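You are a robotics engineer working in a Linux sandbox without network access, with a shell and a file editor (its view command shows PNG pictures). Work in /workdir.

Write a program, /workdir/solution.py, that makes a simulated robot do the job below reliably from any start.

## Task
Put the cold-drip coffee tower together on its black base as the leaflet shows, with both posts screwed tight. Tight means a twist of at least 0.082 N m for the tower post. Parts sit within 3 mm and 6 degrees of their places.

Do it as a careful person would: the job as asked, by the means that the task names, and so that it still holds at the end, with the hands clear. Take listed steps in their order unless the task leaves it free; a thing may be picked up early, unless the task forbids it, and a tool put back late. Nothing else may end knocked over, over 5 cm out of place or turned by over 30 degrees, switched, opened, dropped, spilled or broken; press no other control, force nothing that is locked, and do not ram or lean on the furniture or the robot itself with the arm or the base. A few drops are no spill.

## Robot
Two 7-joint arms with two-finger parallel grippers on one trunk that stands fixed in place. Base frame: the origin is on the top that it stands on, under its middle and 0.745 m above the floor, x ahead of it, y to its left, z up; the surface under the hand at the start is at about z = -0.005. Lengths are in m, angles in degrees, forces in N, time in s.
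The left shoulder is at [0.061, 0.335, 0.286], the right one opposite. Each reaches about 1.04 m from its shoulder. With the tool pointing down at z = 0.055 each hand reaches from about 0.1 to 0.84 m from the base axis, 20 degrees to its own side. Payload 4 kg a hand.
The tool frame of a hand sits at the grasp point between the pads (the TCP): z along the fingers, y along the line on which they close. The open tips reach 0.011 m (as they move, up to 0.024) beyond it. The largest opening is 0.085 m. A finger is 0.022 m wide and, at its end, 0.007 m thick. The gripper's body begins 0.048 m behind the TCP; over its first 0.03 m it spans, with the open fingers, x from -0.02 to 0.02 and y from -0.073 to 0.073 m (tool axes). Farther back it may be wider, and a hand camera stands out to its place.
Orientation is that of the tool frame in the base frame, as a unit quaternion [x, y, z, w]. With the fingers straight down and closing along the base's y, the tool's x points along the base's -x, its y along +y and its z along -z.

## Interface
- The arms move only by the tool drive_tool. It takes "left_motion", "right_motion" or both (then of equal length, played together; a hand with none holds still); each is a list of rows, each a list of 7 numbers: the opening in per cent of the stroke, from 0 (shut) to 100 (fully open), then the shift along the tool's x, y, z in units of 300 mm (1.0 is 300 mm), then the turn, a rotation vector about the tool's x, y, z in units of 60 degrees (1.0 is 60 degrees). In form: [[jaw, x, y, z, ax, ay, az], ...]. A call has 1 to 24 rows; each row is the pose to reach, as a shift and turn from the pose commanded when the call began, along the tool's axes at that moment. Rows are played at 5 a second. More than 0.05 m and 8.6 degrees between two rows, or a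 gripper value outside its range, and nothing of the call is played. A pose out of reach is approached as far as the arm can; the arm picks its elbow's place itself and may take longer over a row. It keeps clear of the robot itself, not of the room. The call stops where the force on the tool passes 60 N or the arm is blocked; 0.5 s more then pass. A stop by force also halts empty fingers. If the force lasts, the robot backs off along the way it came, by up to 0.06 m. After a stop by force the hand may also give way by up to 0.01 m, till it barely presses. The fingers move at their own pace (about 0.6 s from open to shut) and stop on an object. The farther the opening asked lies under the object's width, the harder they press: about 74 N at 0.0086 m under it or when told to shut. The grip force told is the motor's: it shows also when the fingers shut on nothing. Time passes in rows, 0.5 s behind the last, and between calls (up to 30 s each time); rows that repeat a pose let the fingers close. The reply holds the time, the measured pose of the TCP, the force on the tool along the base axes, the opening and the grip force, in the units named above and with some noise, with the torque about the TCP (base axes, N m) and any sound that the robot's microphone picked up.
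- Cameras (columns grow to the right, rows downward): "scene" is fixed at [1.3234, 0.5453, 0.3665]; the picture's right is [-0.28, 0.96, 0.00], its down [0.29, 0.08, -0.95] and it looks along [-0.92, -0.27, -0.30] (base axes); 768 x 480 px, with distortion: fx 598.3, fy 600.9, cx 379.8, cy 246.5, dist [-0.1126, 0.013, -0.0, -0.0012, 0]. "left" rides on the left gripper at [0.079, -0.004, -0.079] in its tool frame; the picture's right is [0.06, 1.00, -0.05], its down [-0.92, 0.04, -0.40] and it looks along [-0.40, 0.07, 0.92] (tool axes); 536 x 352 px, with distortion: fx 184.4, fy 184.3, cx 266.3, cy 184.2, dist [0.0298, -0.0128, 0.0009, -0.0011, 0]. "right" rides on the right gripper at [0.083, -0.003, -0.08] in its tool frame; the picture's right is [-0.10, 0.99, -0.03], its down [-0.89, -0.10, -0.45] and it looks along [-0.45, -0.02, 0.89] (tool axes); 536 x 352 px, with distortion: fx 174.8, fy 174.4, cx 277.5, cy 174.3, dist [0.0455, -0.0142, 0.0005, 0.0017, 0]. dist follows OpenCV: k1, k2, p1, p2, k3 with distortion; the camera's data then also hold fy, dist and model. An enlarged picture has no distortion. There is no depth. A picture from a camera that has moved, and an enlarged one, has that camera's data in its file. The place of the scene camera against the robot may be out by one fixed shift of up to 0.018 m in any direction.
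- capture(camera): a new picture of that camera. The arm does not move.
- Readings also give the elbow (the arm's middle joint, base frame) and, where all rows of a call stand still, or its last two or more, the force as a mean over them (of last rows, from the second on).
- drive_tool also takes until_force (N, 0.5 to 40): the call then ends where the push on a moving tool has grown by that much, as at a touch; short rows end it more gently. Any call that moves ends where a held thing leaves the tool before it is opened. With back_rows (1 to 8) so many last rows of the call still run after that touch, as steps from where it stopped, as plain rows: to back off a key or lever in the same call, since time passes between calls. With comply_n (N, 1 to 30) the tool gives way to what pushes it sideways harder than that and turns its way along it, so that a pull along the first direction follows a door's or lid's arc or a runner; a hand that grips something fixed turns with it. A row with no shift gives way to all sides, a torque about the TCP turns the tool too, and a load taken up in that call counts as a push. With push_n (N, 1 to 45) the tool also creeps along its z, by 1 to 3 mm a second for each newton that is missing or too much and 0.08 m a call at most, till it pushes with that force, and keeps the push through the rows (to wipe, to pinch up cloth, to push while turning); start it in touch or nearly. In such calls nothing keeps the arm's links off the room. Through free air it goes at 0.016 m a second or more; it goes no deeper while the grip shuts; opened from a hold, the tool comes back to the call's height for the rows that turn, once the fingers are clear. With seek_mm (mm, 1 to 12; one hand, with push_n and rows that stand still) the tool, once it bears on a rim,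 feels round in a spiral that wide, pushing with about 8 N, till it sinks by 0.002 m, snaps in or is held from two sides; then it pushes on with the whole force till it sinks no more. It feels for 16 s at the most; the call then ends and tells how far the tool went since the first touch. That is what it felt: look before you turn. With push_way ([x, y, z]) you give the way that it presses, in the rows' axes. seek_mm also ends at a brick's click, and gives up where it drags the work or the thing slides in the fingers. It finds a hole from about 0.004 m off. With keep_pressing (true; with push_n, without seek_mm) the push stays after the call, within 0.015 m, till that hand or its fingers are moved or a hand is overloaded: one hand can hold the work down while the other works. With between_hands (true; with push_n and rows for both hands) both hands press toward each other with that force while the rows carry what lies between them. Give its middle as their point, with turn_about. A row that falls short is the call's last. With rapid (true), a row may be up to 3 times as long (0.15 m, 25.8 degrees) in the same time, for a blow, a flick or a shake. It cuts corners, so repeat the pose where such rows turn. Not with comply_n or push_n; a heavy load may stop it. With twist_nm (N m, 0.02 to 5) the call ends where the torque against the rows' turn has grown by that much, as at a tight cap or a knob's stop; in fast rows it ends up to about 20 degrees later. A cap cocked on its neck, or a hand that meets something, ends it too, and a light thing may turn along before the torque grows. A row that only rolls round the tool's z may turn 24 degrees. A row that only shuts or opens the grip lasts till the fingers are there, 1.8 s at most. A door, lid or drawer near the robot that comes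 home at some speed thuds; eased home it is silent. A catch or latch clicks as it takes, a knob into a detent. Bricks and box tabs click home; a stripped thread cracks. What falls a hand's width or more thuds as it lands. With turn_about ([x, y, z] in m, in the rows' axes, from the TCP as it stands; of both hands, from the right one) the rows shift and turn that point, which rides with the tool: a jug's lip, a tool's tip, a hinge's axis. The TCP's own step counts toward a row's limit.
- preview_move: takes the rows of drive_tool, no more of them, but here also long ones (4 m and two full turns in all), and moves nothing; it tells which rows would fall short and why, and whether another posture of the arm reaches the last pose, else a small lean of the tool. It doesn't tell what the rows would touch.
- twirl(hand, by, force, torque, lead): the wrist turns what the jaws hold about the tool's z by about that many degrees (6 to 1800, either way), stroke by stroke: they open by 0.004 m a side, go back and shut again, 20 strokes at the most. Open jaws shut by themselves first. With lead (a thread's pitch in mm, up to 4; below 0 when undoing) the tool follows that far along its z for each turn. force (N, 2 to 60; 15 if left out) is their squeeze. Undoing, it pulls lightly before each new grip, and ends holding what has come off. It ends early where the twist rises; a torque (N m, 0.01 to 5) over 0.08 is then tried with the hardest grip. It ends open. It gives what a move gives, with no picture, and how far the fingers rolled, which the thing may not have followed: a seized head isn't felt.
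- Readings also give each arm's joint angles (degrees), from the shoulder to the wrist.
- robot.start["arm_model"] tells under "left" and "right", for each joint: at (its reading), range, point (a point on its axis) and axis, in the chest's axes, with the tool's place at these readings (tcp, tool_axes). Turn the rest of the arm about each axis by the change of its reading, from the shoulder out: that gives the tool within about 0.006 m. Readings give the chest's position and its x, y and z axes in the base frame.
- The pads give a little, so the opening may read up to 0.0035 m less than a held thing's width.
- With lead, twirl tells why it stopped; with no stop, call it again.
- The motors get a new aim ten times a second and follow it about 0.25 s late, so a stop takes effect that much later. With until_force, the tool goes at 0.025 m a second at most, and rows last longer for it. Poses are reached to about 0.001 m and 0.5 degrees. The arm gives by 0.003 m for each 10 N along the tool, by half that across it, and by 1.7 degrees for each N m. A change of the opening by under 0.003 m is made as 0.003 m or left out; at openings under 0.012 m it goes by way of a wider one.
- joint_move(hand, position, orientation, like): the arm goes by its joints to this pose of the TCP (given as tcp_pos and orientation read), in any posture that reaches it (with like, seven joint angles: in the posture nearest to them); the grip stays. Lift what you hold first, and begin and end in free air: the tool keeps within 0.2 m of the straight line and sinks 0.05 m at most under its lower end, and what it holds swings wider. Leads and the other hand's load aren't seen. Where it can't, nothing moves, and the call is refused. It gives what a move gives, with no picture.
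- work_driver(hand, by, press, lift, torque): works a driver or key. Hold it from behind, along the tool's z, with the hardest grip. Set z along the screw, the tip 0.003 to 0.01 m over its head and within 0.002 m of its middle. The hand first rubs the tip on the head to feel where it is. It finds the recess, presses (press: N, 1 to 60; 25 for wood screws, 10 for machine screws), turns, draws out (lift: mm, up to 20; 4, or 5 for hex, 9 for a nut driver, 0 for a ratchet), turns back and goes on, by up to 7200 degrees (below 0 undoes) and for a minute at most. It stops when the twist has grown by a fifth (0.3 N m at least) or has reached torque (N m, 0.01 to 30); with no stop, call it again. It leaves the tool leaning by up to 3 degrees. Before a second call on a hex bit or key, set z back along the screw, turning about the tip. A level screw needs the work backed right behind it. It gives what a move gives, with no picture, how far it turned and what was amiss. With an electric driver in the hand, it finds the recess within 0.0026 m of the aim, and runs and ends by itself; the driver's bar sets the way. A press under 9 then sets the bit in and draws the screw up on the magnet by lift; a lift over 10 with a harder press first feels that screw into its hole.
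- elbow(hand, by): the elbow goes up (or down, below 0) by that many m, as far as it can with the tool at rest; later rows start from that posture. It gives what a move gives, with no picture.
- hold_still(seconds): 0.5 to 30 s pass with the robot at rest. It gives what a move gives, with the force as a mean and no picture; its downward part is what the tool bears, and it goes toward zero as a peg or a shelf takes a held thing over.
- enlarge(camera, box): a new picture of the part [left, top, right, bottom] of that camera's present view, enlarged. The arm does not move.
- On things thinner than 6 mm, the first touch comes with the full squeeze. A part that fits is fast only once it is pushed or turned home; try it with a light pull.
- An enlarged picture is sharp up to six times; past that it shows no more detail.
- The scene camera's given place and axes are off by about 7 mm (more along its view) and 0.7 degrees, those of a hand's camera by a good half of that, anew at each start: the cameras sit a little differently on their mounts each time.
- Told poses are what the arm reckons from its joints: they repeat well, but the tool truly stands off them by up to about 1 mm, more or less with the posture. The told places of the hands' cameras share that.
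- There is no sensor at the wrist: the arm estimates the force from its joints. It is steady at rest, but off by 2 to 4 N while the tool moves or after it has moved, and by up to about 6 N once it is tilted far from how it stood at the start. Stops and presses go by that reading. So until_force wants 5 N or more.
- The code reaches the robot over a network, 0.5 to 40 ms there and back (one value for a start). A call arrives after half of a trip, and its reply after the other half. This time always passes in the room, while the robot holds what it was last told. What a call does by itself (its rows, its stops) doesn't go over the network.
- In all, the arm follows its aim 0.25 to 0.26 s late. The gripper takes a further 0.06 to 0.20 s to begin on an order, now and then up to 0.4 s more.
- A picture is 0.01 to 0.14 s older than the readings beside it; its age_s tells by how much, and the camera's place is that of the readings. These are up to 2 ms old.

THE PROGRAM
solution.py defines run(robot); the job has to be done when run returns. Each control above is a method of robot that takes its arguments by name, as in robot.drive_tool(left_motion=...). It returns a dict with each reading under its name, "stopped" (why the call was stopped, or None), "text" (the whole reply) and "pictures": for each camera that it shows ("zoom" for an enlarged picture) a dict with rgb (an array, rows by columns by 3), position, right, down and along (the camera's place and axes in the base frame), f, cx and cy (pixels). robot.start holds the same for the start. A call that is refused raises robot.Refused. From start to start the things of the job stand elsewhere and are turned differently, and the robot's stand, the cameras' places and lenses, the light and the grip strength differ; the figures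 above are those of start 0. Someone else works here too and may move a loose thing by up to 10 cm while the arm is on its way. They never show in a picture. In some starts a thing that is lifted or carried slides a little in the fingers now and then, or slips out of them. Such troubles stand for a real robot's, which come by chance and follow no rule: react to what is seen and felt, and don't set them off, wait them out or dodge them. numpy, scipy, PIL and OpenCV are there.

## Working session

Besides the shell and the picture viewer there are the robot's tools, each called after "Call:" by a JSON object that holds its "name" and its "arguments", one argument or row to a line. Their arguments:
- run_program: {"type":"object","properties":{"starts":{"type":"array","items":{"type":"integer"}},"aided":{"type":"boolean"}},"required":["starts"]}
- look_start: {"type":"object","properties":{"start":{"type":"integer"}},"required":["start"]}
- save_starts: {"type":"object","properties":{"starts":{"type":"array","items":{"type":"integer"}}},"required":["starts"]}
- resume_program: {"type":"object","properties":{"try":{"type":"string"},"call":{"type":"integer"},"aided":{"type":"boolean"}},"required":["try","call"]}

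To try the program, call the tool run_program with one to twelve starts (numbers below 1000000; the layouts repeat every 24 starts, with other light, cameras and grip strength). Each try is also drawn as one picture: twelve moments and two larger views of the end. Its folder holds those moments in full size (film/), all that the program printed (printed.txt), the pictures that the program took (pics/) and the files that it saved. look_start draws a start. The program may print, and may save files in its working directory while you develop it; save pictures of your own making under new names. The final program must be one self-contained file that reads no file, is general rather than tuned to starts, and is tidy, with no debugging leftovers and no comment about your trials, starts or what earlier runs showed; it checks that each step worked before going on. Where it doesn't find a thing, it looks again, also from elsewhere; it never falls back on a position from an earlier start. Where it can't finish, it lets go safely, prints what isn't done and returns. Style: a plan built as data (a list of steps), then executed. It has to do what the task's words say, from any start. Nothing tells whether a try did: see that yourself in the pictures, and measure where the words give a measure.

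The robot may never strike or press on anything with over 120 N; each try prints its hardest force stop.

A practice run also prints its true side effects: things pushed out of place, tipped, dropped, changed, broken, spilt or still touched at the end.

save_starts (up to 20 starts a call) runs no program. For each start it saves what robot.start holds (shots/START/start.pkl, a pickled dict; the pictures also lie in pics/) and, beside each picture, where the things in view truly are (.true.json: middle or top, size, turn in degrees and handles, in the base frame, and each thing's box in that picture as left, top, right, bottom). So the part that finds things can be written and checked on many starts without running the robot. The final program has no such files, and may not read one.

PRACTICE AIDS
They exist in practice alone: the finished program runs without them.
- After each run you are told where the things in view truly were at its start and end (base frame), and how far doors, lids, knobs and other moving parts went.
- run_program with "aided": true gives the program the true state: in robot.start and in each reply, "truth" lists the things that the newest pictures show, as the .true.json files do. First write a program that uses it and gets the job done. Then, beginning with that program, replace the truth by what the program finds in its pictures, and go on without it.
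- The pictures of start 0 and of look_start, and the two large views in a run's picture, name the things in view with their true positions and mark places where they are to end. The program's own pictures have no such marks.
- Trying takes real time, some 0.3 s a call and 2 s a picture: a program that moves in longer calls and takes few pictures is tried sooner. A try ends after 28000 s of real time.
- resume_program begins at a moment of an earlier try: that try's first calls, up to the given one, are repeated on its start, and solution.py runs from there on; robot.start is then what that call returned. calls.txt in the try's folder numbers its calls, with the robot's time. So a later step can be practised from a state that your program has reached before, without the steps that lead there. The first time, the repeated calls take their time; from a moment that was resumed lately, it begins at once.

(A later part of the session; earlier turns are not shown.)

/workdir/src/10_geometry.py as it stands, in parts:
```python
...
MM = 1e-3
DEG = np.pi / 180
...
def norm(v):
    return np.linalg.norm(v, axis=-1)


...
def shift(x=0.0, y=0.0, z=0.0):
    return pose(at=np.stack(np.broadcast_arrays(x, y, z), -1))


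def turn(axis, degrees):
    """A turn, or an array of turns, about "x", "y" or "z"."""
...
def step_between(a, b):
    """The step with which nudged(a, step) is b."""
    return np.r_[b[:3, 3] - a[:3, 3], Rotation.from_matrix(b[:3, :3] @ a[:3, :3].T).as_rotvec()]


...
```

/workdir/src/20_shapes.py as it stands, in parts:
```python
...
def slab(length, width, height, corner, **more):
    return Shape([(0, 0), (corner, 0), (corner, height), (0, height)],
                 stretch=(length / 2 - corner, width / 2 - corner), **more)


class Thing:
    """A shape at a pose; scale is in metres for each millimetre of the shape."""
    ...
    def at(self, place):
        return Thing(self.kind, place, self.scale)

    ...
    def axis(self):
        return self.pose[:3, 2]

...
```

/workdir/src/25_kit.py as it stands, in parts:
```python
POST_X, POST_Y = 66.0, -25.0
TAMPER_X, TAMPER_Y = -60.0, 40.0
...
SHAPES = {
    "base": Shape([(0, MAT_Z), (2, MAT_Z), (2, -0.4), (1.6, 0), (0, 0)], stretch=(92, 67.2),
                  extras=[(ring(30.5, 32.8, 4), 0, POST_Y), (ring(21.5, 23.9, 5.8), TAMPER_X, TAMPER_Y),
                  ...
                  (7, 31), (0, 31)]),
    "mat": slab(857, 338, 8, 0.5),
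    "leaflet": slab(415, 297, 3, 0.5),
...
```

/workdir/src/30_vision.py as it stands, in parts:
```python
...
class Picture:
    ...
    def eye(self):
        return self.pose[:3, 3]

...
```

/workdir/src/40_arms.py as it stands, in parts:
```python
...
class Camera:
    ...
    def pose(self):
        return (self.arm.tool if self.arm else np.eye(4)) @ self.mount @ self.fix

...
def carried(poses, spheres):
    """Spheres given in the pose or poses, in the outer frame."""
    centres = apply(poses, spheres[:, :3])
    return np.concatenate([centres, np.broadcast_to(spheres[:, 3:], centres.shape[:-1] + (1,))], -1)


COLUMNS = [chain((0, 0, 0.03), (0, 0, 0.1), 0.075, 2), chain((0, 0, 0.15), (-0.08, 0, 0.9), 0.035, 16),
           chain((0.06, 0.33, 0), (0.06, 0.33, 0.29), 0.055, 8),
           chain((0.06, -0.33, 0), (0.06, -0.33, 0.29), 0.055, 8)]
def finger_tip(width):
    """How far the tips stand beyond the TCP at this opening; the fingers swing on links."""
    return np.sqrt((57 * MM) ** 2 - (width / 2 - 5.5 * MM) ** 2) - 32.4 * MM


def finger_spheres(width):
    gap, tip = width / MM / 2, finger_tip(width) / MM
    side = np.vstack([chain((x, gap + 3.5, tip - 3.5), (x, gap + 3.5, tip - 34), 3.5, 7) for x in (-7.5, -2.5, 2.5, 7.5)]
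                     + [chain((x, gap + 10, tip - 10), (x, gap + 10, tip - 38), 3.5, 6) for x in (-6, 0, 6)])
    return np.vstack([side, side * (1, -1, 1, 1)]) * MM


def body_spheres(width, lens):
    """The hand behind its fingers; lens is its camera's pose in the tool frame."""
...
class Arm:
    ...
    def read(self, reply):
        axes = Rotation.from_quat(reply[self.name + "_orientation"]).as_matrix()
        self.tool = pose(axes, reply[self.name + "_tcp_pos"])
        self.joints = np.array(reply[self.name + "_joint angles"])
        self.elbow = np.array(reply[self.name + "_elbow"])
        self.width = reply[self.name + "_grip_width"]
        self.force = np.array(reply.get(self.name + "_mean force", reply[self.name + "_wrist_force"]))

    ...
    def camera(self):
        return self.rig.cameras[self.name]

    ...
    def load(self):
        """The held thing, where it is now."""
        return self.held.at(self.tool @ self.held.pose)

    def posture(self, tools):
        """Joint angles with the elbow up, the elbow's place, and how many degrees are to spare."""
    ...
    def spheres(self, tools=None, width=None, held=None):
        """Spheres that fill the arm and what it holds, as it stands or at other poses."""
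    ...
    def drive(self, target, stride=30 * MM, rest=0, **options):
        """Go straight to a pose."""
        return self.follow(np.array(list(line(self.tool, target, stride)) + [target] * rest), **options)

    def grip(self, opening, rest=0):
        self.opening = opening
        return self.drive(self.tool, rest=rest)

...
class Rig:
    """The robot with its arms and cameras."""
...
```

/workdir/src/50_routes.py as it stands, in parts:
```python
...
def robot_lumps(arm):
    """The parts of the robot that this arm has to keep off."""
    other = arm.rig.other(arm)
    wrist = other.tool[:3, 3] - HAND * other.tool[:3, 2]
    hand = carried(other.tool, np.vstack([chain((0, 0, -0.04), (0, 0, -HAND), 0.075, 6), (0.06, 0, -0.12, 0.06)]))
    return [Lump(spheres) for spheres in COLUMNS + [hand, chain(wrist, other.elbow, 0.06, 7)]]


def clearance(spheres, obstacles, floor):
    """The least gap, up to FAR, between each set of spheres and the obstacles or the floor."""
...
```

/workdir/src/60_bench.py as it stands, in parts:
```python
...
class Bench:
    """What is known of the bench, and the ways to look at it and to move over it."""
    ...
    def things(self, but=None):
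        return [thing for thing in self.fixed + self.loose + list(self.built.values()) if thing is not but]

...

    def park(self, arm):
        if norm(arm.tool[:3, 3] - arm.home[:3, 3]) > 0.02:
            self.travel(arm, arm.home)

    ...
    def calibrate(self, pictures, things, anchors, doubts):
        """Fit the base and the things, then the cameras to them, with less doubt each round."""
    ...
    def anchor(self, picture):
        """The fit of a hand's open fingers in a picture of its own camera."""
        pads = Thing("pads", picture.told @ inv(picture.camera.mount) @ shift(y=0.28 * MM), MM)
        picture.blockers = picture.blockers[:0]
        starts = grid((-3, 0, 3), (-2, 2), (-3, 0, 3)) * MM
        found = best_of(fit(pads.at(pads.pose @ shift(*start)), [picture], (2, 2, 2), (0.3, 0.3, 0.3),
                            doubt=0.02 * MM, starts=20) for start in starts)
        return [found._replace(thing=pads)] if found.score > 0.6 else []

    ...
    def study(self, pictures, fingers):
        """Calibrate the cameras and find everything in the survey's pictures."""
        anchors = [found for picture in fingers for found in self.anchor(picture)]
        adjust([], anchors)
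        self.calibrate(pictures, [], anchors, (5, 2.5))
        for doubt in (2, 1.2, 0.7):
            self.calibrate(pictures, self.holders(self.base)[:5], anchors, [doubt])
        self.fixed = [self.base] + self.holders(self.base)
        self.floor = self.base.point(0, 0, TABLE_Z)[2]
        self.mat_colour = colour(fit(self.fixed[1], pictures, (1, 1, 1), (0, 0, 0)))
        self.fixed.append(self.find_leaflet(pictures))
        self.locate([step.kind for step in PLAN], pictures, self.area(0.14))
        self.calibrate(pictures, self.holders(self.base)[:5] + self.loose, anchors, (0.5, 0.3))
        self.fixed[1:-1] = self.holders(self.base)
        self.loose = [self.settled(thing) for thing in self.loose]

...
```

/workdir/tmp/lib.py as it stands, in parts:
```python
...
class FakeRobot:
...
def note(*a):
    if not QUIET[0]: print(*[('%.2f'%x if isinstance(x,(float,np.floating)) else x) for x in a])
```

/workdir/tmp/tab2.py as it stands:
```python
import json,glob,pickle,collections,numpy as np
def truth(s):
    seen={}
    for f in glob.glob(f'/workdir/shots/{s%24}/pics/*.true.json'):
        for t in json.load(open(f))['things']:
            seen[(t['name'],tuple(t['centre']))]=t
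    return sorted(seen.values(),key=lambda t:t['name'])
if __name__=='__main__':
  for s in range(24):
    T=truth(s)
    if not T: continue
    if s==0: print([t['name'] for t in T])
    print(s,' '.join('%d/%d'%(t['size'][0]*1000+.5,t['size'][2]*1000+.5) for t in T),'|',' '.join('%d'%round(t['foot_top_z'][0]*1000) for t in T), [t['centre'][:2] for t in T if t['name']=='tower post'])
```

```bash
cd /workdir && python - <<'E'
p='/workdir/src/60_bench.py'; s=open(p).read()
s=s.replace('''        self.calibrate(pictures, [], anchors, (5, 2.5))
''','''        self.calibrate(pictures, [], anchors, (5, 2.5))
        anchors = [found for picture in fingers for found in self.anchor(picture)]
''').replace("if found.score > 0.6 else []","if found.score > 0.72 else []")
open(p,'w').write(s)
p='/workdir/src/25_kit.py'; s=open(p).read()
s=s.replace("slab(857, 338, 8","slab(859, 339, 8").replace("stretch=(92, 67.2)","stretch=(92.2, 67.4)")
open(p,'w').write(s)
p='/workdir/src/40_arms.py'; s=open(p).read()
s=s.replace('''    def grip(self''','''    def settle(self, target, tolerance=0.2 * MM, arm=0.05):
        """Creep to a pose until a point that arm away from the TCP is within the tolerance."""
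        for _ in range(4):
            off = step_between(self.tool, target)
            note("   off", np.round(off / ([MM] * 3 + [DEG] * 3), 2))
            if max(norm(off[:2]), abs(off[2]) / 2, arm * norm(off[3:])) < tolerance:
                break
            self.drive(target, 10 * MM)

    def grip(self''')
open(p,'w').write(s)
E
cat > src/27_plan.py <<'E'
# -------------------------------------------------------------------- plan

# A part of this kind goes to (x, y, z) of the base, guided by the parts named.
# On its way down it may catch on a rim at these heights over its place.
Step = namedtuple("Step", "name kind x y z guides rims")
POSTS = ("first post", "second post")
PLAN = [
    Step("first post", "post", -POST_X, POST_Y, 0, ["base"], [14.3]),
    Step("second post", "post", POST_X, POST_Y, 0, ["base"], [14.3]),
    Step("cork pad", "cork pad", 0, POST_Y, 0, ["base"], [4]),
    Step("tamper", "tamper", TAMPER_X, TAMPER_Y, 0, ["base"], [5.8]),
    Step("carafe", "carafe", 0, POST_Y, 14, ["base"], [2]),
    Step("funnel", "funnel", 0, POST_Y, 74, ["carafe"], [8]),
    Step("dark shelf", "dark shelf", 0, POST_Y, 115, POSTS, [141, 115]),
    Step("cup", "cup", 0, POST_Y, 107.7, ["dark shelf"], [15.3]),
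    Step("basket", "basket", 0, POST_Y, 133.7, ["cup"], [40]),
    Step("spreader", "spreader", 0, POST_Y, 177.7, ["basket"], [8]),
    Step("pale shelf", "pale shelf", 0, POST_Y, 230, POSTS, [26]),
    Step("valve", "valve", 0, POST_Y, 208.5, ["pale shelf"], [8.5]),
    Step("first knob", "knob", -POST_X, POST_Y, 238, ["first post"], [18]),
    Step("second knob", "knob", POST_X, POST_Y, 238, ["second post"], [18]),
    Step("flask", "flask", 0, POST_Y, 241.5, ["valve"], [17]),
    Step("lid", "lid", 0, POST_Y, 318.5, ["flask"], [8]),
]


E
cat > src/70_grasps.py <<'E'
# ------------------------------------------------------------------ grasps

# Where a part may be gripped: half its width there, the height at which the pads
# hold it, the lowest that they reach, and how much worse that is than the best grip.
GRIPS = {
    "post": [(6.6, 211, 193, 0), (9.5, 96, 78, 2)],
    "cork pad": [(28.9, 10.5, 5.8, 0)],
    "tamper": [(13.9, 43, 32, 0)],
    "carafe": [(26.9, 58, 47, 0)],
    "funnel": [(27.9, 15.5, 10, 0)],
    "dark shelf": [(28, 4, -2, 0), (28, 5.5, 1.8, 0.5)],
    "cup": [(27, 56, 45, 0)],
    "basket": [(28, 47.5, 42, 0)],
    "spreader": [(26.9, 14.5, 10, 0)],
    "pale shelf": [(28, 4, -4, 0), (28, 5.5, 1.8, 1)],
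    "valve": [(20.8, 43, 34, 0)],
    "knob": [(10.9, 13, 5, 0)],
    "flask": [(28, 73, 62, 0)],
    "lid": [(9.8, 23.5, 17.5, 0)],
}
TILTS = [0] + [way * tilt for tilt in (7, 15, 23, 31, 39, 46, 53, 61, 69) for way in (1, -1)]
REACH_IN, LET_GO = (13 * MM, 7 * MM), 8 * MM

Grasp = namedtuple("Grasp", "pose width tilt cost")
Choice = namedtuple("Choice", "arm grasp spin opening seat cost")


def grasps(thing):
    """Poses of the tool in the part's frame, the most upright first."""
    options, upright = [], thing.at(np.eye(4))
    offsets = [0] if thing.shape.round else [0, -10, 10, -15, 15, -20, 20, -30, 30, -42, 42]
    for (half, hold, low, cost), tilt, offset in itertools.product(GRIPS[thing.kind], TILTS, offsets):
        width, drop = 2 * half * thing.scale, (hold - low) * thing.scale
        sine, cosine = abs(np.sin(tilt * DEG)) + 1e-9, np.cos(tilt * DEG)
        from_side = min(11 * MM, drop / (2 * sine))
        from_tip = min(18 * MM, (drop - from_side * sine) / cosine)
        tool = (shift(offset * thing.scale, 0, hold * thing.scale) @ turn("y", 180 + tilt)
                @ shift(np.sign(tilt) * (11 * MM - from_side), 0, from_tip - finger_tip(width)))
        options.append(Grasp(tool, width, tilt, cost + abs(tilt) / 25 + abs(offset) / 50))
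    return sorted(options, key=lambda grasp: grasp.cost)


def spins(thing):
    """The turns about its axis that leave a part as it is."""
    return turn("z", np.arange(0, 360, 10 if thing.shape.round else 180))


def strain(arm, tools, widths, rise, obstacles, floor):
    """How awkward it is to work at each tool pose and to rise from it; infinite where it cannot be done."""
    joints, _, spare = arm.posture(tools)
    spare = np.minimum(spare, arm.posture(shift(z=rise) @ tools)[2])
    slant = np.abs(tools[:, 2, 1])
    costs, able = np.full(len(tools), np.inf), (spare > 0) & (slant < 0.22)
    if able.any():
        fingers = clearance(carried(tools[able], np.vstack([finger_spheres(w) for w in widths])), obstacles, floor)
        body = clearance(arm.spheres(tools[able], max(widths))[:, len(finger_spheres(0)):],
                         obstacles + robot_lumps(arm)[:len(COLUMNS)], floor)
        cost = (3 * np.exp(-fingers / (2.5 * MM)) + 6 * np.exp(-body / (7 * MM)) + 3 * np.exp(-spare[able] / 8)
                + 6 * slant[able] + np.abs(joints[able, 6]) / 400 + np.abs(joints[able, 4]) / 150)
        costs[able] = np.where((fingers > 0.5 * MM) & (body > 1.5 * MM), cost, np.inf)
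    return costs


def choose(bench, thing, seats, rise, most_tilt=90):
    """The least awkward arm and grasp that take the part to one of the seats, given with their costs."""
    obstacles, turns = bench.things(thing), spins(thing)
    best = Choice(None, None, None, None, None, np.inf)
    for grasp, arm in itertools.product(grasps(thing), bench.rig.arms.values()):
        cost = grasp.cost + 0.3 * bench.is_parked(arm)
        body = carried(thing.pose @ grasp.pose, body_spheres(grasp.width, arm.camera.mount))
        if cost > best.cost or abs(grasp.tilt) > most_tilt or clearance(body, [thing], -1) < 0:
            continue
        picks = np.array([strain(arm, thing.pose @ turns @ grasp.pose, (grasp.width, grasp.width + gap), 0.06,
                                 obstacles, bench.floor) + 1.5 * k for k, gap in enumerate(REACH_IN)])
        cost += picks.min()
        gap, spin = np.unravel_index(picks.argmin(), picks.shape)
        for seat, seat_cost in seats:
            if cost + seat_cost < best.cost:
                sets = strain(arm, seat @ turns @ grasp.pose, (grasp.width, grasp.width + LET_GO), rise,
                              obstacles, bench.floor) + cost + seat_cost
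                if sets.min() < best.cost:
                    best = Choice(arm, grasp, turns[spin], grasp.width + REACH_IN[gap],
                                  seat @ turns[sets.argmin()], sets.min())
    return best if best.arm else None


E
python - <<'E'
p='/workdir/src/60_bench.py'; s=open(p).read()
s=s.replace('''    def park(self, arm):
        if norm(arm.tool[:3, 3] - arm.home[:3, 3]) > 0.02:
''','''    def is_parked(self, arm):
        return norm(arm.tool[:3, 3] - arm.home[:3, 3]) < 0.02

    def park(self, arm):
        if not self.is_parked(arm):
''')
open(p,'w').write(s)
E
sed -i 's/    options, upright = \[\], thing.at(np.eye(4))/    options = []/' src/70_grasps.py
(python tmp/study.py 0 3 15 18 20 > tmp/o0 2>&1 & python tmp/study.py 2 10 19 22 > tmp/o1 2>&1; wait); cat tmp/o0 tmp/o1
cat > tmp/plan.py <<'E'
from lib import *
def bench(s):
    d=pickle.load(open(f'/workdir/tmp/bench{s}.pkl','rb')); B=Bench(Rig(FakeRobot(s)))
    B.fixed=[Thing(*t) for t in d['fixed']]; B.loose=[Thing(*t) for t in d['loose']]; B.base=B.fixed[0]; B.floor=d['floor']
    for a in B.rig.arms.values(): a.tool=a.home; a.elbow=a.posture(a.tool)[1]
    return B
if __name__=='__main__':
  for s in map(int,sys.argv[1:]):
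    B=bench(s); out=[]; t0=time.time()
    for st in PLAN:
        t=[t for t in B.loose if t.kind==st.kind][0]; sc=t.scale
        if t.axis[2]<-0.9: t.pose=t.pose@shift(z=t.shape.top*sc)@turn('x',180)
        seat=B.base.pose@shift(st.x*sc,st.y*sc,st.z*sc)
        seats=[(shift(z=h*MM)@seat,h/8) for h in ((0,4,8,16,32) if st.kind=='dark shelf' else (0,))]
        c=choose(B,t,seats,st.rims[0]*sc+0.03,0 if st.kind=='post' else 90)
        out.append(st.kind[:4]+(':NONE' if c is None else ':%s%d%s(%.1f)'%(c.arm.name[0],c.grasp.tilt,'/%d+%d'%(c.grasp.pose[0,3]/MM,round((c.seat[2,3]-seat[2,3])/MM)) if 'shelf' in st.kind else '',c.cost)))
        B.loose.remove(t); B.built[st.name]=t.at(seat)
    print(s,'%.0fs'%(time.time()-t0),*out)
E
python tmp/plan.py 0 2 3 10 15 18 19 20 22
```

```text
0 4+50s scale 1.0014 [] ['lid 0.85']
3 4+49s scale 1.0016 [] ['lid 0.92']
15 4+71s scale 1.0002 ['post off 65.3 tilt 0/0'] ['cup 0.86', 'tamper 0.74', 'basket 0.73']
18 4+51s scale 1.0008 [] ['spreader 1.01']
20 4+58s scale 1.0019 [] ['basket 0.87', 'lid 0.77']
2 5+44s scale 1.0043 [] []
10 4+44s scale 1.0014 [] []
19 4+57s scale 1.0043 [] ['valve 0.89']
22 4+52s scale 1.0008 [] ['carafe 0.95']
0 8s post:NONE post:NONE cork:l0(4.8) tamp:l-15(1.4) cara:l0(2.6) funn:l0(2.8) dark:l15/-39+4(5.6) cup:r7(1.7) bask:l-7(1.9) spre:r15(2.6) pale:l7/1+0(1.3) valv:r-15(3.0) knob:l0(1.4) knob:l0(1.5) flas:r23(1.6) lid:r31(1.8)
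2 14s post:r0(0.5) post:r0(0.5) cork:l53(6.1) tamp:l0(1.0) cara:l0(2.7) funn:r0(2.5) dark:r0/-19+16(4.9) cup:r0(0.8) bask:l0(1.3) spre:r0(1.9) pale:r0/0+0(1.0) valv:r0(1.1) knob:r0(1.5) knob:r0(1.5) flas:r0(0.9) lid:r7(0.9)
3 13s post:r0(0.5) post:r0(0.5) cork:r0(4.9) tamp:r0(1.3) cara:r0(2.4) funn:r0(2.4) dark:r7/-26+8(4.8) cup:r0(0.8) bask:r0(1.4) spre:r7(2.0) pale:r0/0+0(1.0) valv:r0(1.1) knob:r-15(2.2) knob:r7(1.9) flas:r0(0.7) lid:r-15(1.9)
10 13s post:r0(0.5) post:r0(0.6) cork:l0(5.1) tamp:r-15(1.3) cara:r0(2.3) funn:r0(2.6) dark:r15/-38+0(5.2) cup:r-15(2.9) bask:r0(1.5) spre:r7(1.9) pale:r0/0+0(1.0) valv:r0(1.2) knob:r0(1.5) knob:r0(1.4) flas:r15(1.2) lid:r7(0.9)Traceback (most recent call last):
  File "/workdir/tmp/plan.py", line 11, in <module>
    t=[t for t in B.loose if t.kind==st.kind][0]; sc=t.scale
      ~~~~~~~~~~~~~~~~~~~~~~~~~~~~~~~~~~~~~~~^^^
IndexError: list index out of range
```

```bash
cd /workdir && wc -l src/*.py && cat src/10_geometry.py src/20_shapes.py
```

```text
  105 src/10_geometry.py
  189 src/20_shapes.py
   48 src/25_kit.py
   26 src/27_plan.py
  285 src/30_vision.py
  256 src/40_arms.py
  105 src/50_routes.py
  233 src/60_bench.py
   86 src/70_grasps.py
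 1333 total
"""Builds the cold-drip coffee tower on its base, in the order of the leaflet.

The hands' cameras survey the bench and are calibrated on the base.  Things are
found and measured by fitting outlines of their shapes to edges in the
pictures.  PLAN lists the steps; each one picks a part, measures it in the
fingers, sets it on its seat under a force guard and checks how it sits.

Poses are 4 x 4 matrices in the robot's base frame.  Lengths are in metres,
except in the tables of shapes, which are in millimetres.
"""
import itertools
from collections import namedtuple

import cv2
import numpy as np
from scipy import ndimage
from scipy.spatial.distance import cdist
from scipy.spatial.transform import Rotation

MM = 1e-3
DEG = np.pi / 180
UP = np.array([0.0, 0.0, 1.0])


class Trouble(Exception):
    """A step has not worked out."""


# ---------------------------------------------------------------- geometry

def norm(v):
    return np.linalg.norm(v, axis=-1)


def unit(v):
    return v / np.maximum(norm(v), 1e-12)[..., None]


def dot(a, b):
    return np.einsum("...i,...i->...", a, b)


def angle(a, b):
    """The angle between two directions, in degrees."""
    return np.arccos(np.clip(dot(unit(a), unit(b)), -1, 1)) / DEG


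def pose(axes=np.eye(3), at=(0, 0, 0)):
    shape = np.broadcast_shapes(np.shape(axes)[:-2], np.shape(at)[:-1])
    out = np.zeros(shape + (4, 4))
    out[..., :3, :3], out[..., :3, 3], out[..., 3, 3] = axes, at, 1
    return out


def shift(x=0.0, y=0.0, z=0.0):
    return pose(at=np.stack(np.broadcast_arrays(x, y, z), -1))


def turn(axis, degrees):
    """A turn, or an array of turns, about "x", "y" or "z"."""
    i, j = {"x": (1, 2), "y": (2, 0), "z": (0, 1)}[axis]
    a = np.asarray(degrees) * DEG
    out = np.tile(np.eye(4), a.shape + (1, 1))
    out[..., i, i] = out[..., j, j] = np.cos(a)
    out[..., j, i], out[..., i, j] = np.sin(a), -np.sin(a)
    return out


def inv(p):
    return np.linalg.inv(p)


def apply(p, points):
    """Points given in the pose (or poses) p, in the outer frame."""
    return points @ np.swapaxes(p[..., :3, :3], -1, -2) + p[..., None, :3, 3]


def within(p, points):
    """Points of the outer frame, as seen from the pose p."""
    return (points - p[:3, 3]) @ p[:3, :3]


def nudged(p, step):
    """The pose shifted by step[:3] and turned about its origin by step[3:]."""
    return pose(Rotation.from_rotvec(step[3:]).as_matrix() @ p[:3, :3], p[:3, 3] + step[:3])


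def step_between(a, b):
    """The step with which nudged(a, step) is b."""
    return np.r_[b[:3, 3] - a[:3, 3], Rotation.from_matrix(b[:3, :3] @ a[:3, :3].T).as_rotvec()]


def line(a, b, stride):
    """Poses that lead from a to b, no more than stride and 8 degrees apart."""
    step = step_between(a, b)
    count = int(max(norm(step[:3]) / stride, norm(step[3:]) / (8 * DEG))) + 1
    return np.array([nudged(a, step * k / count) for k in range(1, count + 1)])


def aligned(p, axis):
    """The pose turned by the least that lays its z along axis."""
    way = unit(np.cross(p[:3, 2], axis) + 1e-9 * p[:3, 0])
    return nudged(p, np.r_[0, 0, 0, way * angle(p[:3, 2], axis) * DEG])


# ------------------------------------------------------------------ shapes

class Shape:
    """A profile of (radius, height) points turned about z.

    stretch draws it out to a rounded slab, bores are (x, radius) of holes
    through it, marks are painted circles, and extras are (shape, x, y) of
    pieces that stand on it.  Nothing is hidden behind a clear shape.
    """
    CELL, RIM, SPACING = 0.25, 12.0, 2.0

    def __init__(self, profile, stretch=(0, 0), bores=(), marks=(), extras=(), clear=False):
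        self.profile, self.stretch = np.array(profile, float), np.array(stretch, float)
        self.bores, self.extras, self.clear = bores, extras, clear
        self.round = not self.stretch.any()
        self.foot, self.top = self.profile[:, 1].min(), self.profile[:, 1].max()
        self.radius = self.profile[:, 0].max() + norm(self.stretch)
        self.girth = self.profile[:, 0].max() + self.stretch[1]
        self.middle = np.array([0, 0, (self.foot + self.top) / 2])
        self.extent = np.hypot(self.radius, (self.top - self.foot) / 2)
        edges = [self._edges(self.profile, self.stretch)]
        for r, z in marks:
            edges.append(self._circle(r, z, (1, 0), (1, 0), self.stretch))
        for x, r in bores:
            wall = np.array([(r + 1, self.top), (r, self.top), (r, self.foot), (r + 1, self.foot)])
            edges.append(self._edges(wall, np.zeros(2)) + np.r_[x, np.zeros(12)])
        edges += [shape.edges + np.r_[x, y, np.zeros(11)] for shape, x, y in extras]
        self.edges = np.vstack(edges)
        order = np.arange(len(self.edges)) * 0.618034 % 1 / (1 + 3 * self.edges[:, 12])
        self.skin = self.edges[np.argsort(order), :3]
        self._corner = np.array([0, self.foot - self.RIM])
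        self._field = self._distance_field()

    def _circle(self, r, z, face_a, face_b, stretch):
        """Rows of (point, tangent, normals of both faces, 1) round the shape."""
        count = 4 * max(2, round(np.pi / 2 * r / self.SPACING))
        a = (np.arange(count) + 0.5) * 2 * np.pi / count
        out = np.c_[np.cos(a), np.sin(a)]
        xy = r * out + np.sign(out) * stretch
        for way in np.array([(1, 0), (0, 1), (-1, 0), (0, -1)]):
            count = int(2 * abs(way[::-1]) @ stretch / self.SPACING)
            along = (np.arange(count)[:, None] + 0.5) / max(count, 1) * 2 - 1
            xy = np.vstack([xy, way * (stretch + r) + along * way[::-1] * stretch])
            out = np.vstack([out, np.tile(way, (count, 1))])
        one = np.ones(len(xy))
        return np.c_[xy, z * one, -out[:, 1], out[:, 0], 0 * one,
                     face_a[0] * out, face_a[1] * one, face_b[0] * out, face_b[1] * one, one]

    def _edges(self, profile, stretch):
        """The profile's corners, and lines on its walls that show only in outline."""
        runs = np.diff(profile, axis=0)
        faces = unit(runs[:, ::-1] * (1, -1))
        rows = [self._circle(*corner, a, b, stretch)
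                for corner, a, b in zip(profile[1:], faces, faces[1:])]
        spin = turn("z", np.arange(2.5, 360, 5))[:, :3, :3]
        half = turn("z", 2.5)[:3, :3]
        for start, run, face in zip(profile, runs, faces):
            count = round(norm(run) / self.SPACING) if face[0] > 0.05 else 0
            normal = np.insert(face, 1, 0)
            for k in range(count):
                points = spin @ np.insert(start + run * (k + 0.5) / count, 1, 0)
                points[:, :2] += np.sign(points[:, :2]) * stretch
                rows.append(np.c_[points, spin @ np.insert(unit(run), 1, 0), spin @ half @ normal,
                                  spin @ half.T @ normal, np.zeros(len(spin))])
        return np.vstack(rows)

    def _distance_field(self):
        size = (self.profile.max(0) + self.RIM - self._corner) / self.CELL
        solid = np.zeros(size[::-1].astype(int) + 1, np.uint8)
        corners = np.round((self.profile - self._corner) / self.CELL).astype(np.int32)
        cv2.fillPoly(solid, [corners], 1)
        inside = np.maximum(ndimage.distance_transform_edt(solid) - 1, 0)
        return ((ndimage.distance_transform_edt(1 - solid) - inside) * self.CELL).T

    def distance(self, points):
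        """How far points lie outside the shape (below 0: inside)."""
        out = np.maximum(np.abs(points[..., :2]) - self.stretch, 0)
        r = np.hypot(out[..., 0], out[..., 1]) / self.CELL
        z = (points[..., 2] - self._corner[1]) / self.CELL
        i, j = np.minimum(r, self._field.shape[0] - 1), np.clip(z, 0, self._field.shape[1] - 1)
        far = self._field[(i + 0.5).astype(int), (j + 0.5).astype(int)]
        far = far + np.hypot(r - i, z - j) * self.CELL
        for x, radius in self.bores:
            far = np.maximum(far, radius - np.hypot(points[..., 0] - x, points[..., 1]))
        for shape, x, y in self.extras:
            far = np.minimum(far, shape.distance(points - (x, y, 0)))
        return far

    def rests(self):
        """(tilt about x, height of the origin) of each way to lie on level ground."""
        half = self.profile + (self.stretch[1], 0)
        hull = cv2.convexHull(np.vstack([half, half * (-1, 1)]).astype(np.float32))[:, 0].astype(float)
        sides = np.roll(hull, -1, axis=0) - hull
        ways = [(np.arctan2(side[1], side[0]) / DEG, abs(unit(side) @ (corner[::-1] * (1, -1))))
                for corner, side in zip(hull, sides) if side[1] >= 0 and norm(side) > 12.5]
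        return list({round(tilt / 15): (tilt, height) for tilt, height in ways if tilt > 30}.values())

    def outline(self, eye, most):
        """Up to most edge points that show from eye: points, tangents, weights."""
        edges = self.edges
        sight = eye - edges[:, :3]
        a, b = dot(sight, edges[:, 6:9]) > 0, dot(sight, edges[:, 9:12]) > 0
        weight = np.where(a != b, 1.0, 0.5 * edges[:, 12] * (a | self.clear))
        shown = np.flatnonzero(weight)
        shown = shown[np.argsort(np.arange(len(shown)) * 0.618034 % 1)[:most * 3 // 2]]
        if not self.clear:
            steps = np.geomspace(1, min(2 * self.extent, 80), 28)[:, None, None]
            rays = edges[shown, :3] + steps * unit(sight[shown])
            shown = shown[self.distance(rays).min(0) > -0.2]
        shown = shown[:most]
        return edges[shown, :3], edges[shown, 3:6], weight[shown]


class Wires:
    """Straight edges that always show, mirrored in y."""

    def __init__(self, lines):
        lines = np.concatenate([lines, np.multiply(lines, (1, -1, 1))])
        runs = [np.linspace(a, b, 3 + round(norm(b - a) / 1.5))[1:-1] for a, b in lines]
        self.points = np.vstack(runs)
        self.tangents = unit(np.vstack([np.gradient(run, axis=0) for run in runs]))
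        self.middle, self.extent = np.zeros(3), norm(self.points).max()

    def outline(self, eye, most):
        return self.points, self.tangents, np.ones(len(self.points))


def ring(inner, outer, height):
    return Shape([(inner, 0), (outer, 0), (outer, height), (inner, height), (inner, 0), (outer, 0)])


def slab(length, width, height, corner, **more):
    return Shape([(0, 0), (corner, 0), (corner, height), (0, height)],
                 stretch=(length / 2 - corner, width / 2 - corner), **more)


class Thing:
    """A shape at a pose; scale is in metres for each millimetre of the shape."""

    def __init__(self, kind, place, scale):
        self.kind, self.shape, self.pose, self.scale = kind, SHAPES[kind], place, scale

    def at(self, place):
        return Thing(self.kind, place, self.scale)

    def point(self, x, y, z):
        return apply(self.pose, np.array([[x, y, z]]) * self.scale)[0]

    @property
    def middle(self):
        return self.point(*self.shape.middle)

    @property
    def axis(self):
        return self.pose[:3, 2]

    @property
    def extent(self):
        return self.shape.extent * self.scale

    @property
    def bounds(self):
        points = self.skin()
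        return points.min(0) - 3 * MM, points.max(0) + 3 * MM

    def distance(self, points):
        return self.shape.distance(within(self.pose, points) / self.scale) * self.scale

    def skin(self, most=150):
        """Points spread over the thing's surface."""
        return apply(self.pose, self.shape.skin[:most] * self.scale)

    def outline(self, eye, most):
        points, tangents, weight = self.shape.outline(within(self.pose, eye) / self.scale, most)
        return apply(self.pose, points * self.scale), tangents @ self.pose[:3, :3].T, weight

    def hides(self, points, eye):
        """Which of the points this thing hides from eye."""
        sight = unit(eye - points)
        along = dot(self.middle - points, sight)
        near = norm(points + np.maximum(along, 0)[:, None] * sight - self.middle) < self.extent
        if self.shape.clear or not near.any():
            return np.zeros(len(points), bool)
        steps = along[near] + np.arange(-self.extent, self.extent, 4 * MM)[:, None]
        steps = np.clip(steps, 2 * MM, norm(eye - points[near]))
        near[near] = self.distance(points[near] + steps[..., None] * sight[near]).min(0) < 0
        return near
```

```bash
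cd /workdir && cat src/25_kit.py src/27_plan.py
```

```text
POST_X, POST_Y = 66.0, -25.0
TAMPER_X, TAMPER_Y = -60.0, 40.0
MAT_Z, TABLE_Z = -20.0, -28.0
STUD = Shape([(0, 0), (2.7, 0), (2.7, 13.3), (1.8, 14.3), (0, 14.3)])
SHAPES = {
    "base": Shape([(0, MAT_Z), (2, MAT_Z), (2, -0.4), (1.6, 0), (0, 0)], stretch=(92.2, 67.4),
                  extras=[(ring(30.5, 32.8, 4), 0, POST_Y), (ring(21.5, 23.9, 5.8), TAMPER_X, TAMPER_Y),
                          (STUD, -POST_X, POST_Y), (STUD, POST_X, POST_Y)]),
    "post": Shape([(0, 0), (9.5, 0), (9.5, 115), (6.6, 115), (6.6, 230), (3.85, 230), (3.85, 255.2),
                   (3, 256), (0, 256)]),
    "cork pad": Shape([(0, 0), (27, 0), (28.9, 1.8), (28.9, 14), (0, 14)]),
    "tamper": Shape([(0, 0), (20, 0), (20, 8), (7.6, 8), (7.6, 29.5), (13.9, 36), (13.9, 49.4), (9, 56), (0, 56)]),
    "carafe": Shape([(0, 0), (26, 0), (26.9, 1.2), (26.9, 68), (24.4, 68), (24.4, 4), (0, 4)], clear=True),
    "funnel": Shape([(4.8, 0), (23.8, 0), (23.8, 8), (27.9, 8), (27.9, 20), (23.8, 20), (4.8, 3.4), (4.8, 0)]),
    "dark shelf": slab(172, 56, 8, 10.5, bores=[(-POST_X, 7), (0, 16.6), (POST_X, 7)]),
    "cup": Shape([(0, 0), (16, 0), (16, 15.3), (27, 15.3), (27, 66), (25, 66), (25, 17.7), (0, 17.7)],
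                 marks=[(27.2, 19.5), (27.2, 31.4)], clear=True),
    "basket": Shape([(0, 0), (22, 0), (23.5, 2), (23.5, 40), (28, 40), (28, 52), (23, 52), (22, 2.5), (0, 2.5)]),
    "spreader": Shape([(0, 0), (22, 0), (22, 8), (26.9, 8), (26.9, 18), (0, 18)]),
    "pale shelf": slab(172, 56, 8, 10.5, bores=[(-POST_X, 4.1), (0, 16.5), (POST_X, 4.1)]),
    "valve": Shape([(0, 0), (1.8, 0), (4.2, 11), (9, 11), (9, 21), (15.9, 21), (15.9, 29.5), (20.8, 29.5),
                    (20.8, 50), (11.3, 50), (11.1, 33.5), (0, 33.5)]),
    "knob": Shape([(0, 0), (10.9, 0), (10.9, 17.7), (10, 22.5), (5.9, 27), (0, 27)]),
    "flask": Shape([(0, 0), (10.5, 0), (10.5, 17), (28, 17), (28, 85), (25.7, 85), (25.7, 20.3), (0, 20.3)],
                   marks=[(28.2, 32.2 + 14 * k + edge) for k in range(4) for edge in (-1.2, 1.2)], clear=True),
    "lid": Shape([(0, 0), (25, 0), (25, 8), (29, 8), (29, 11.5), (27.1, 14.3), (9.8, 14.3), (9.8, 27.7),
                  (7, 31), (0, 31)]),
    "mat": slab(859, 339, 8, 0.5),
    "leaflet": slab(415, 297, 3, 0.5),
    "stand": ring(10.8, 16.8, 39.4),
    "sleeve": ring(16.6, 22.9, 33),
    "collar": ring(11.2, 19.9, 19),
    "stick": slab(10, 71, 11.5, 0.5),
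    "pads": Wires([[(10.7, y, -26.5), (10.7, y, 8)] for y in (42.87, 44.4, 49.52)]
                  + [[(-11.2, 42.87, -26.5), (-11.2, 42.87, 8)], [(-8, 42.87, 10.9), (8, 42.87, 10.9)],
                     [(-11.2, 42.87, -26.54), (10.7, 42.87, -26.54)], [(9.3, 42.87, 9.5), (9.3, 49.52, 9.5)],
                     [(10.7, 42.87, -26.54), (10.7, 49.52, -26.54)]]),
}
HOLDERS = [("mat", 0, 30, TABLE_Z), ("stand", 200, -85, MAT_Z), ("stand", 290, -85, MAT_Z),
           ("collar", -250, -60, MAT_Z), ("sleeve", -330, 45, MAT_Z),
           ("stick", 228, 40, MAT_Z), ("stick", 312, 40, MAT_Z), ("stick", 228, 150, MAT_Z), ("stick", 312, 150, MAT_Z)]
# Brightness and redness of each part, as logarithms against the mat.
LOOKS = {"post": (-0.93, 0.37), "cork pad": (0.11, 0.38), "tamper": (-1.2, 0.55), "carafe": (-0.8, 0.45),
         "funnel": (-1.9, 0.38), "dark shelf": (-0.86, 0.49), "cup": (-0.2, 0.1), "basket": (-0.4, 0.15),
         "spreader": (0.3, 0.16), "pale shelf": (0.19, 0.28), "valve": (-1.1, 0.36), "knob": (-1.0, 0.6),
         "flask": (-0.3, 0.1), "lid": (-0.97, 0.51)}


# -------------------------------------------------------------------- plan

# A part of this kind goes to (x, y, z) of the base, guided by the parts named.
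# On its way down it may catch on a rim at these heights over its place.
Step = namedtuple("Step", "name kind x y z guides rims")
POSTS = ("first post", "second post")
PLAN = [
    Step("first post", "post", -POST_X, POST_Y, 0, ["base"], [14.3]),
    Step("second post", "post", POST_X, POST_Y, 0, ["base"], [14.3]),
    Step("cork pad", "cork pad", 0, POST_Y, 0, ["base"], [4]),
    Step("tamper", "tamper", TAMPER_X, TAMPER_Y, 0, ["base"], [5.8]),
    Step("carafe", "carafe", 0, POST_Y, 14, ["base"], [2]),
    Step("funnel", "funnel", 0, POST_Y, 74, ["carafe"], [8]),
    Step("dark shelf", "dark shelf", 0, POST_Y, 115, POSTS, [141, 115]),
    Step("cup", "cup", 0, POST_Y, 107.7, ["dark shelf"], [15.3]),
    Step("basket", "basket", 0, POST_Y, 133.7, ["cup"], [40]),
    Step("spreader", "spreader", 0, POST_Y, 177.7, ["basket"], [8]),
    Step("pale shelf", "pale shelf", 0, POST_Y, 230, POSTS, [26]),
    Step("valve", "valve", 0, POST_Y, 208.5, ["pale shelf"], [8.5]),
    Step("first knob", "knob", -POST_X, POST_Y, 238, ["first post"], [18]),
    Step("second knob", "knob", POST_X, POST_Y, 238, ["second post"], [18]),
    Step("flask", "flask", 0, POST_Y, 241.5, ["valve"], [17]),
    Step("lid", "lid", 0, POST_Y, 318.5, ["flask"], [8]),
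]
```

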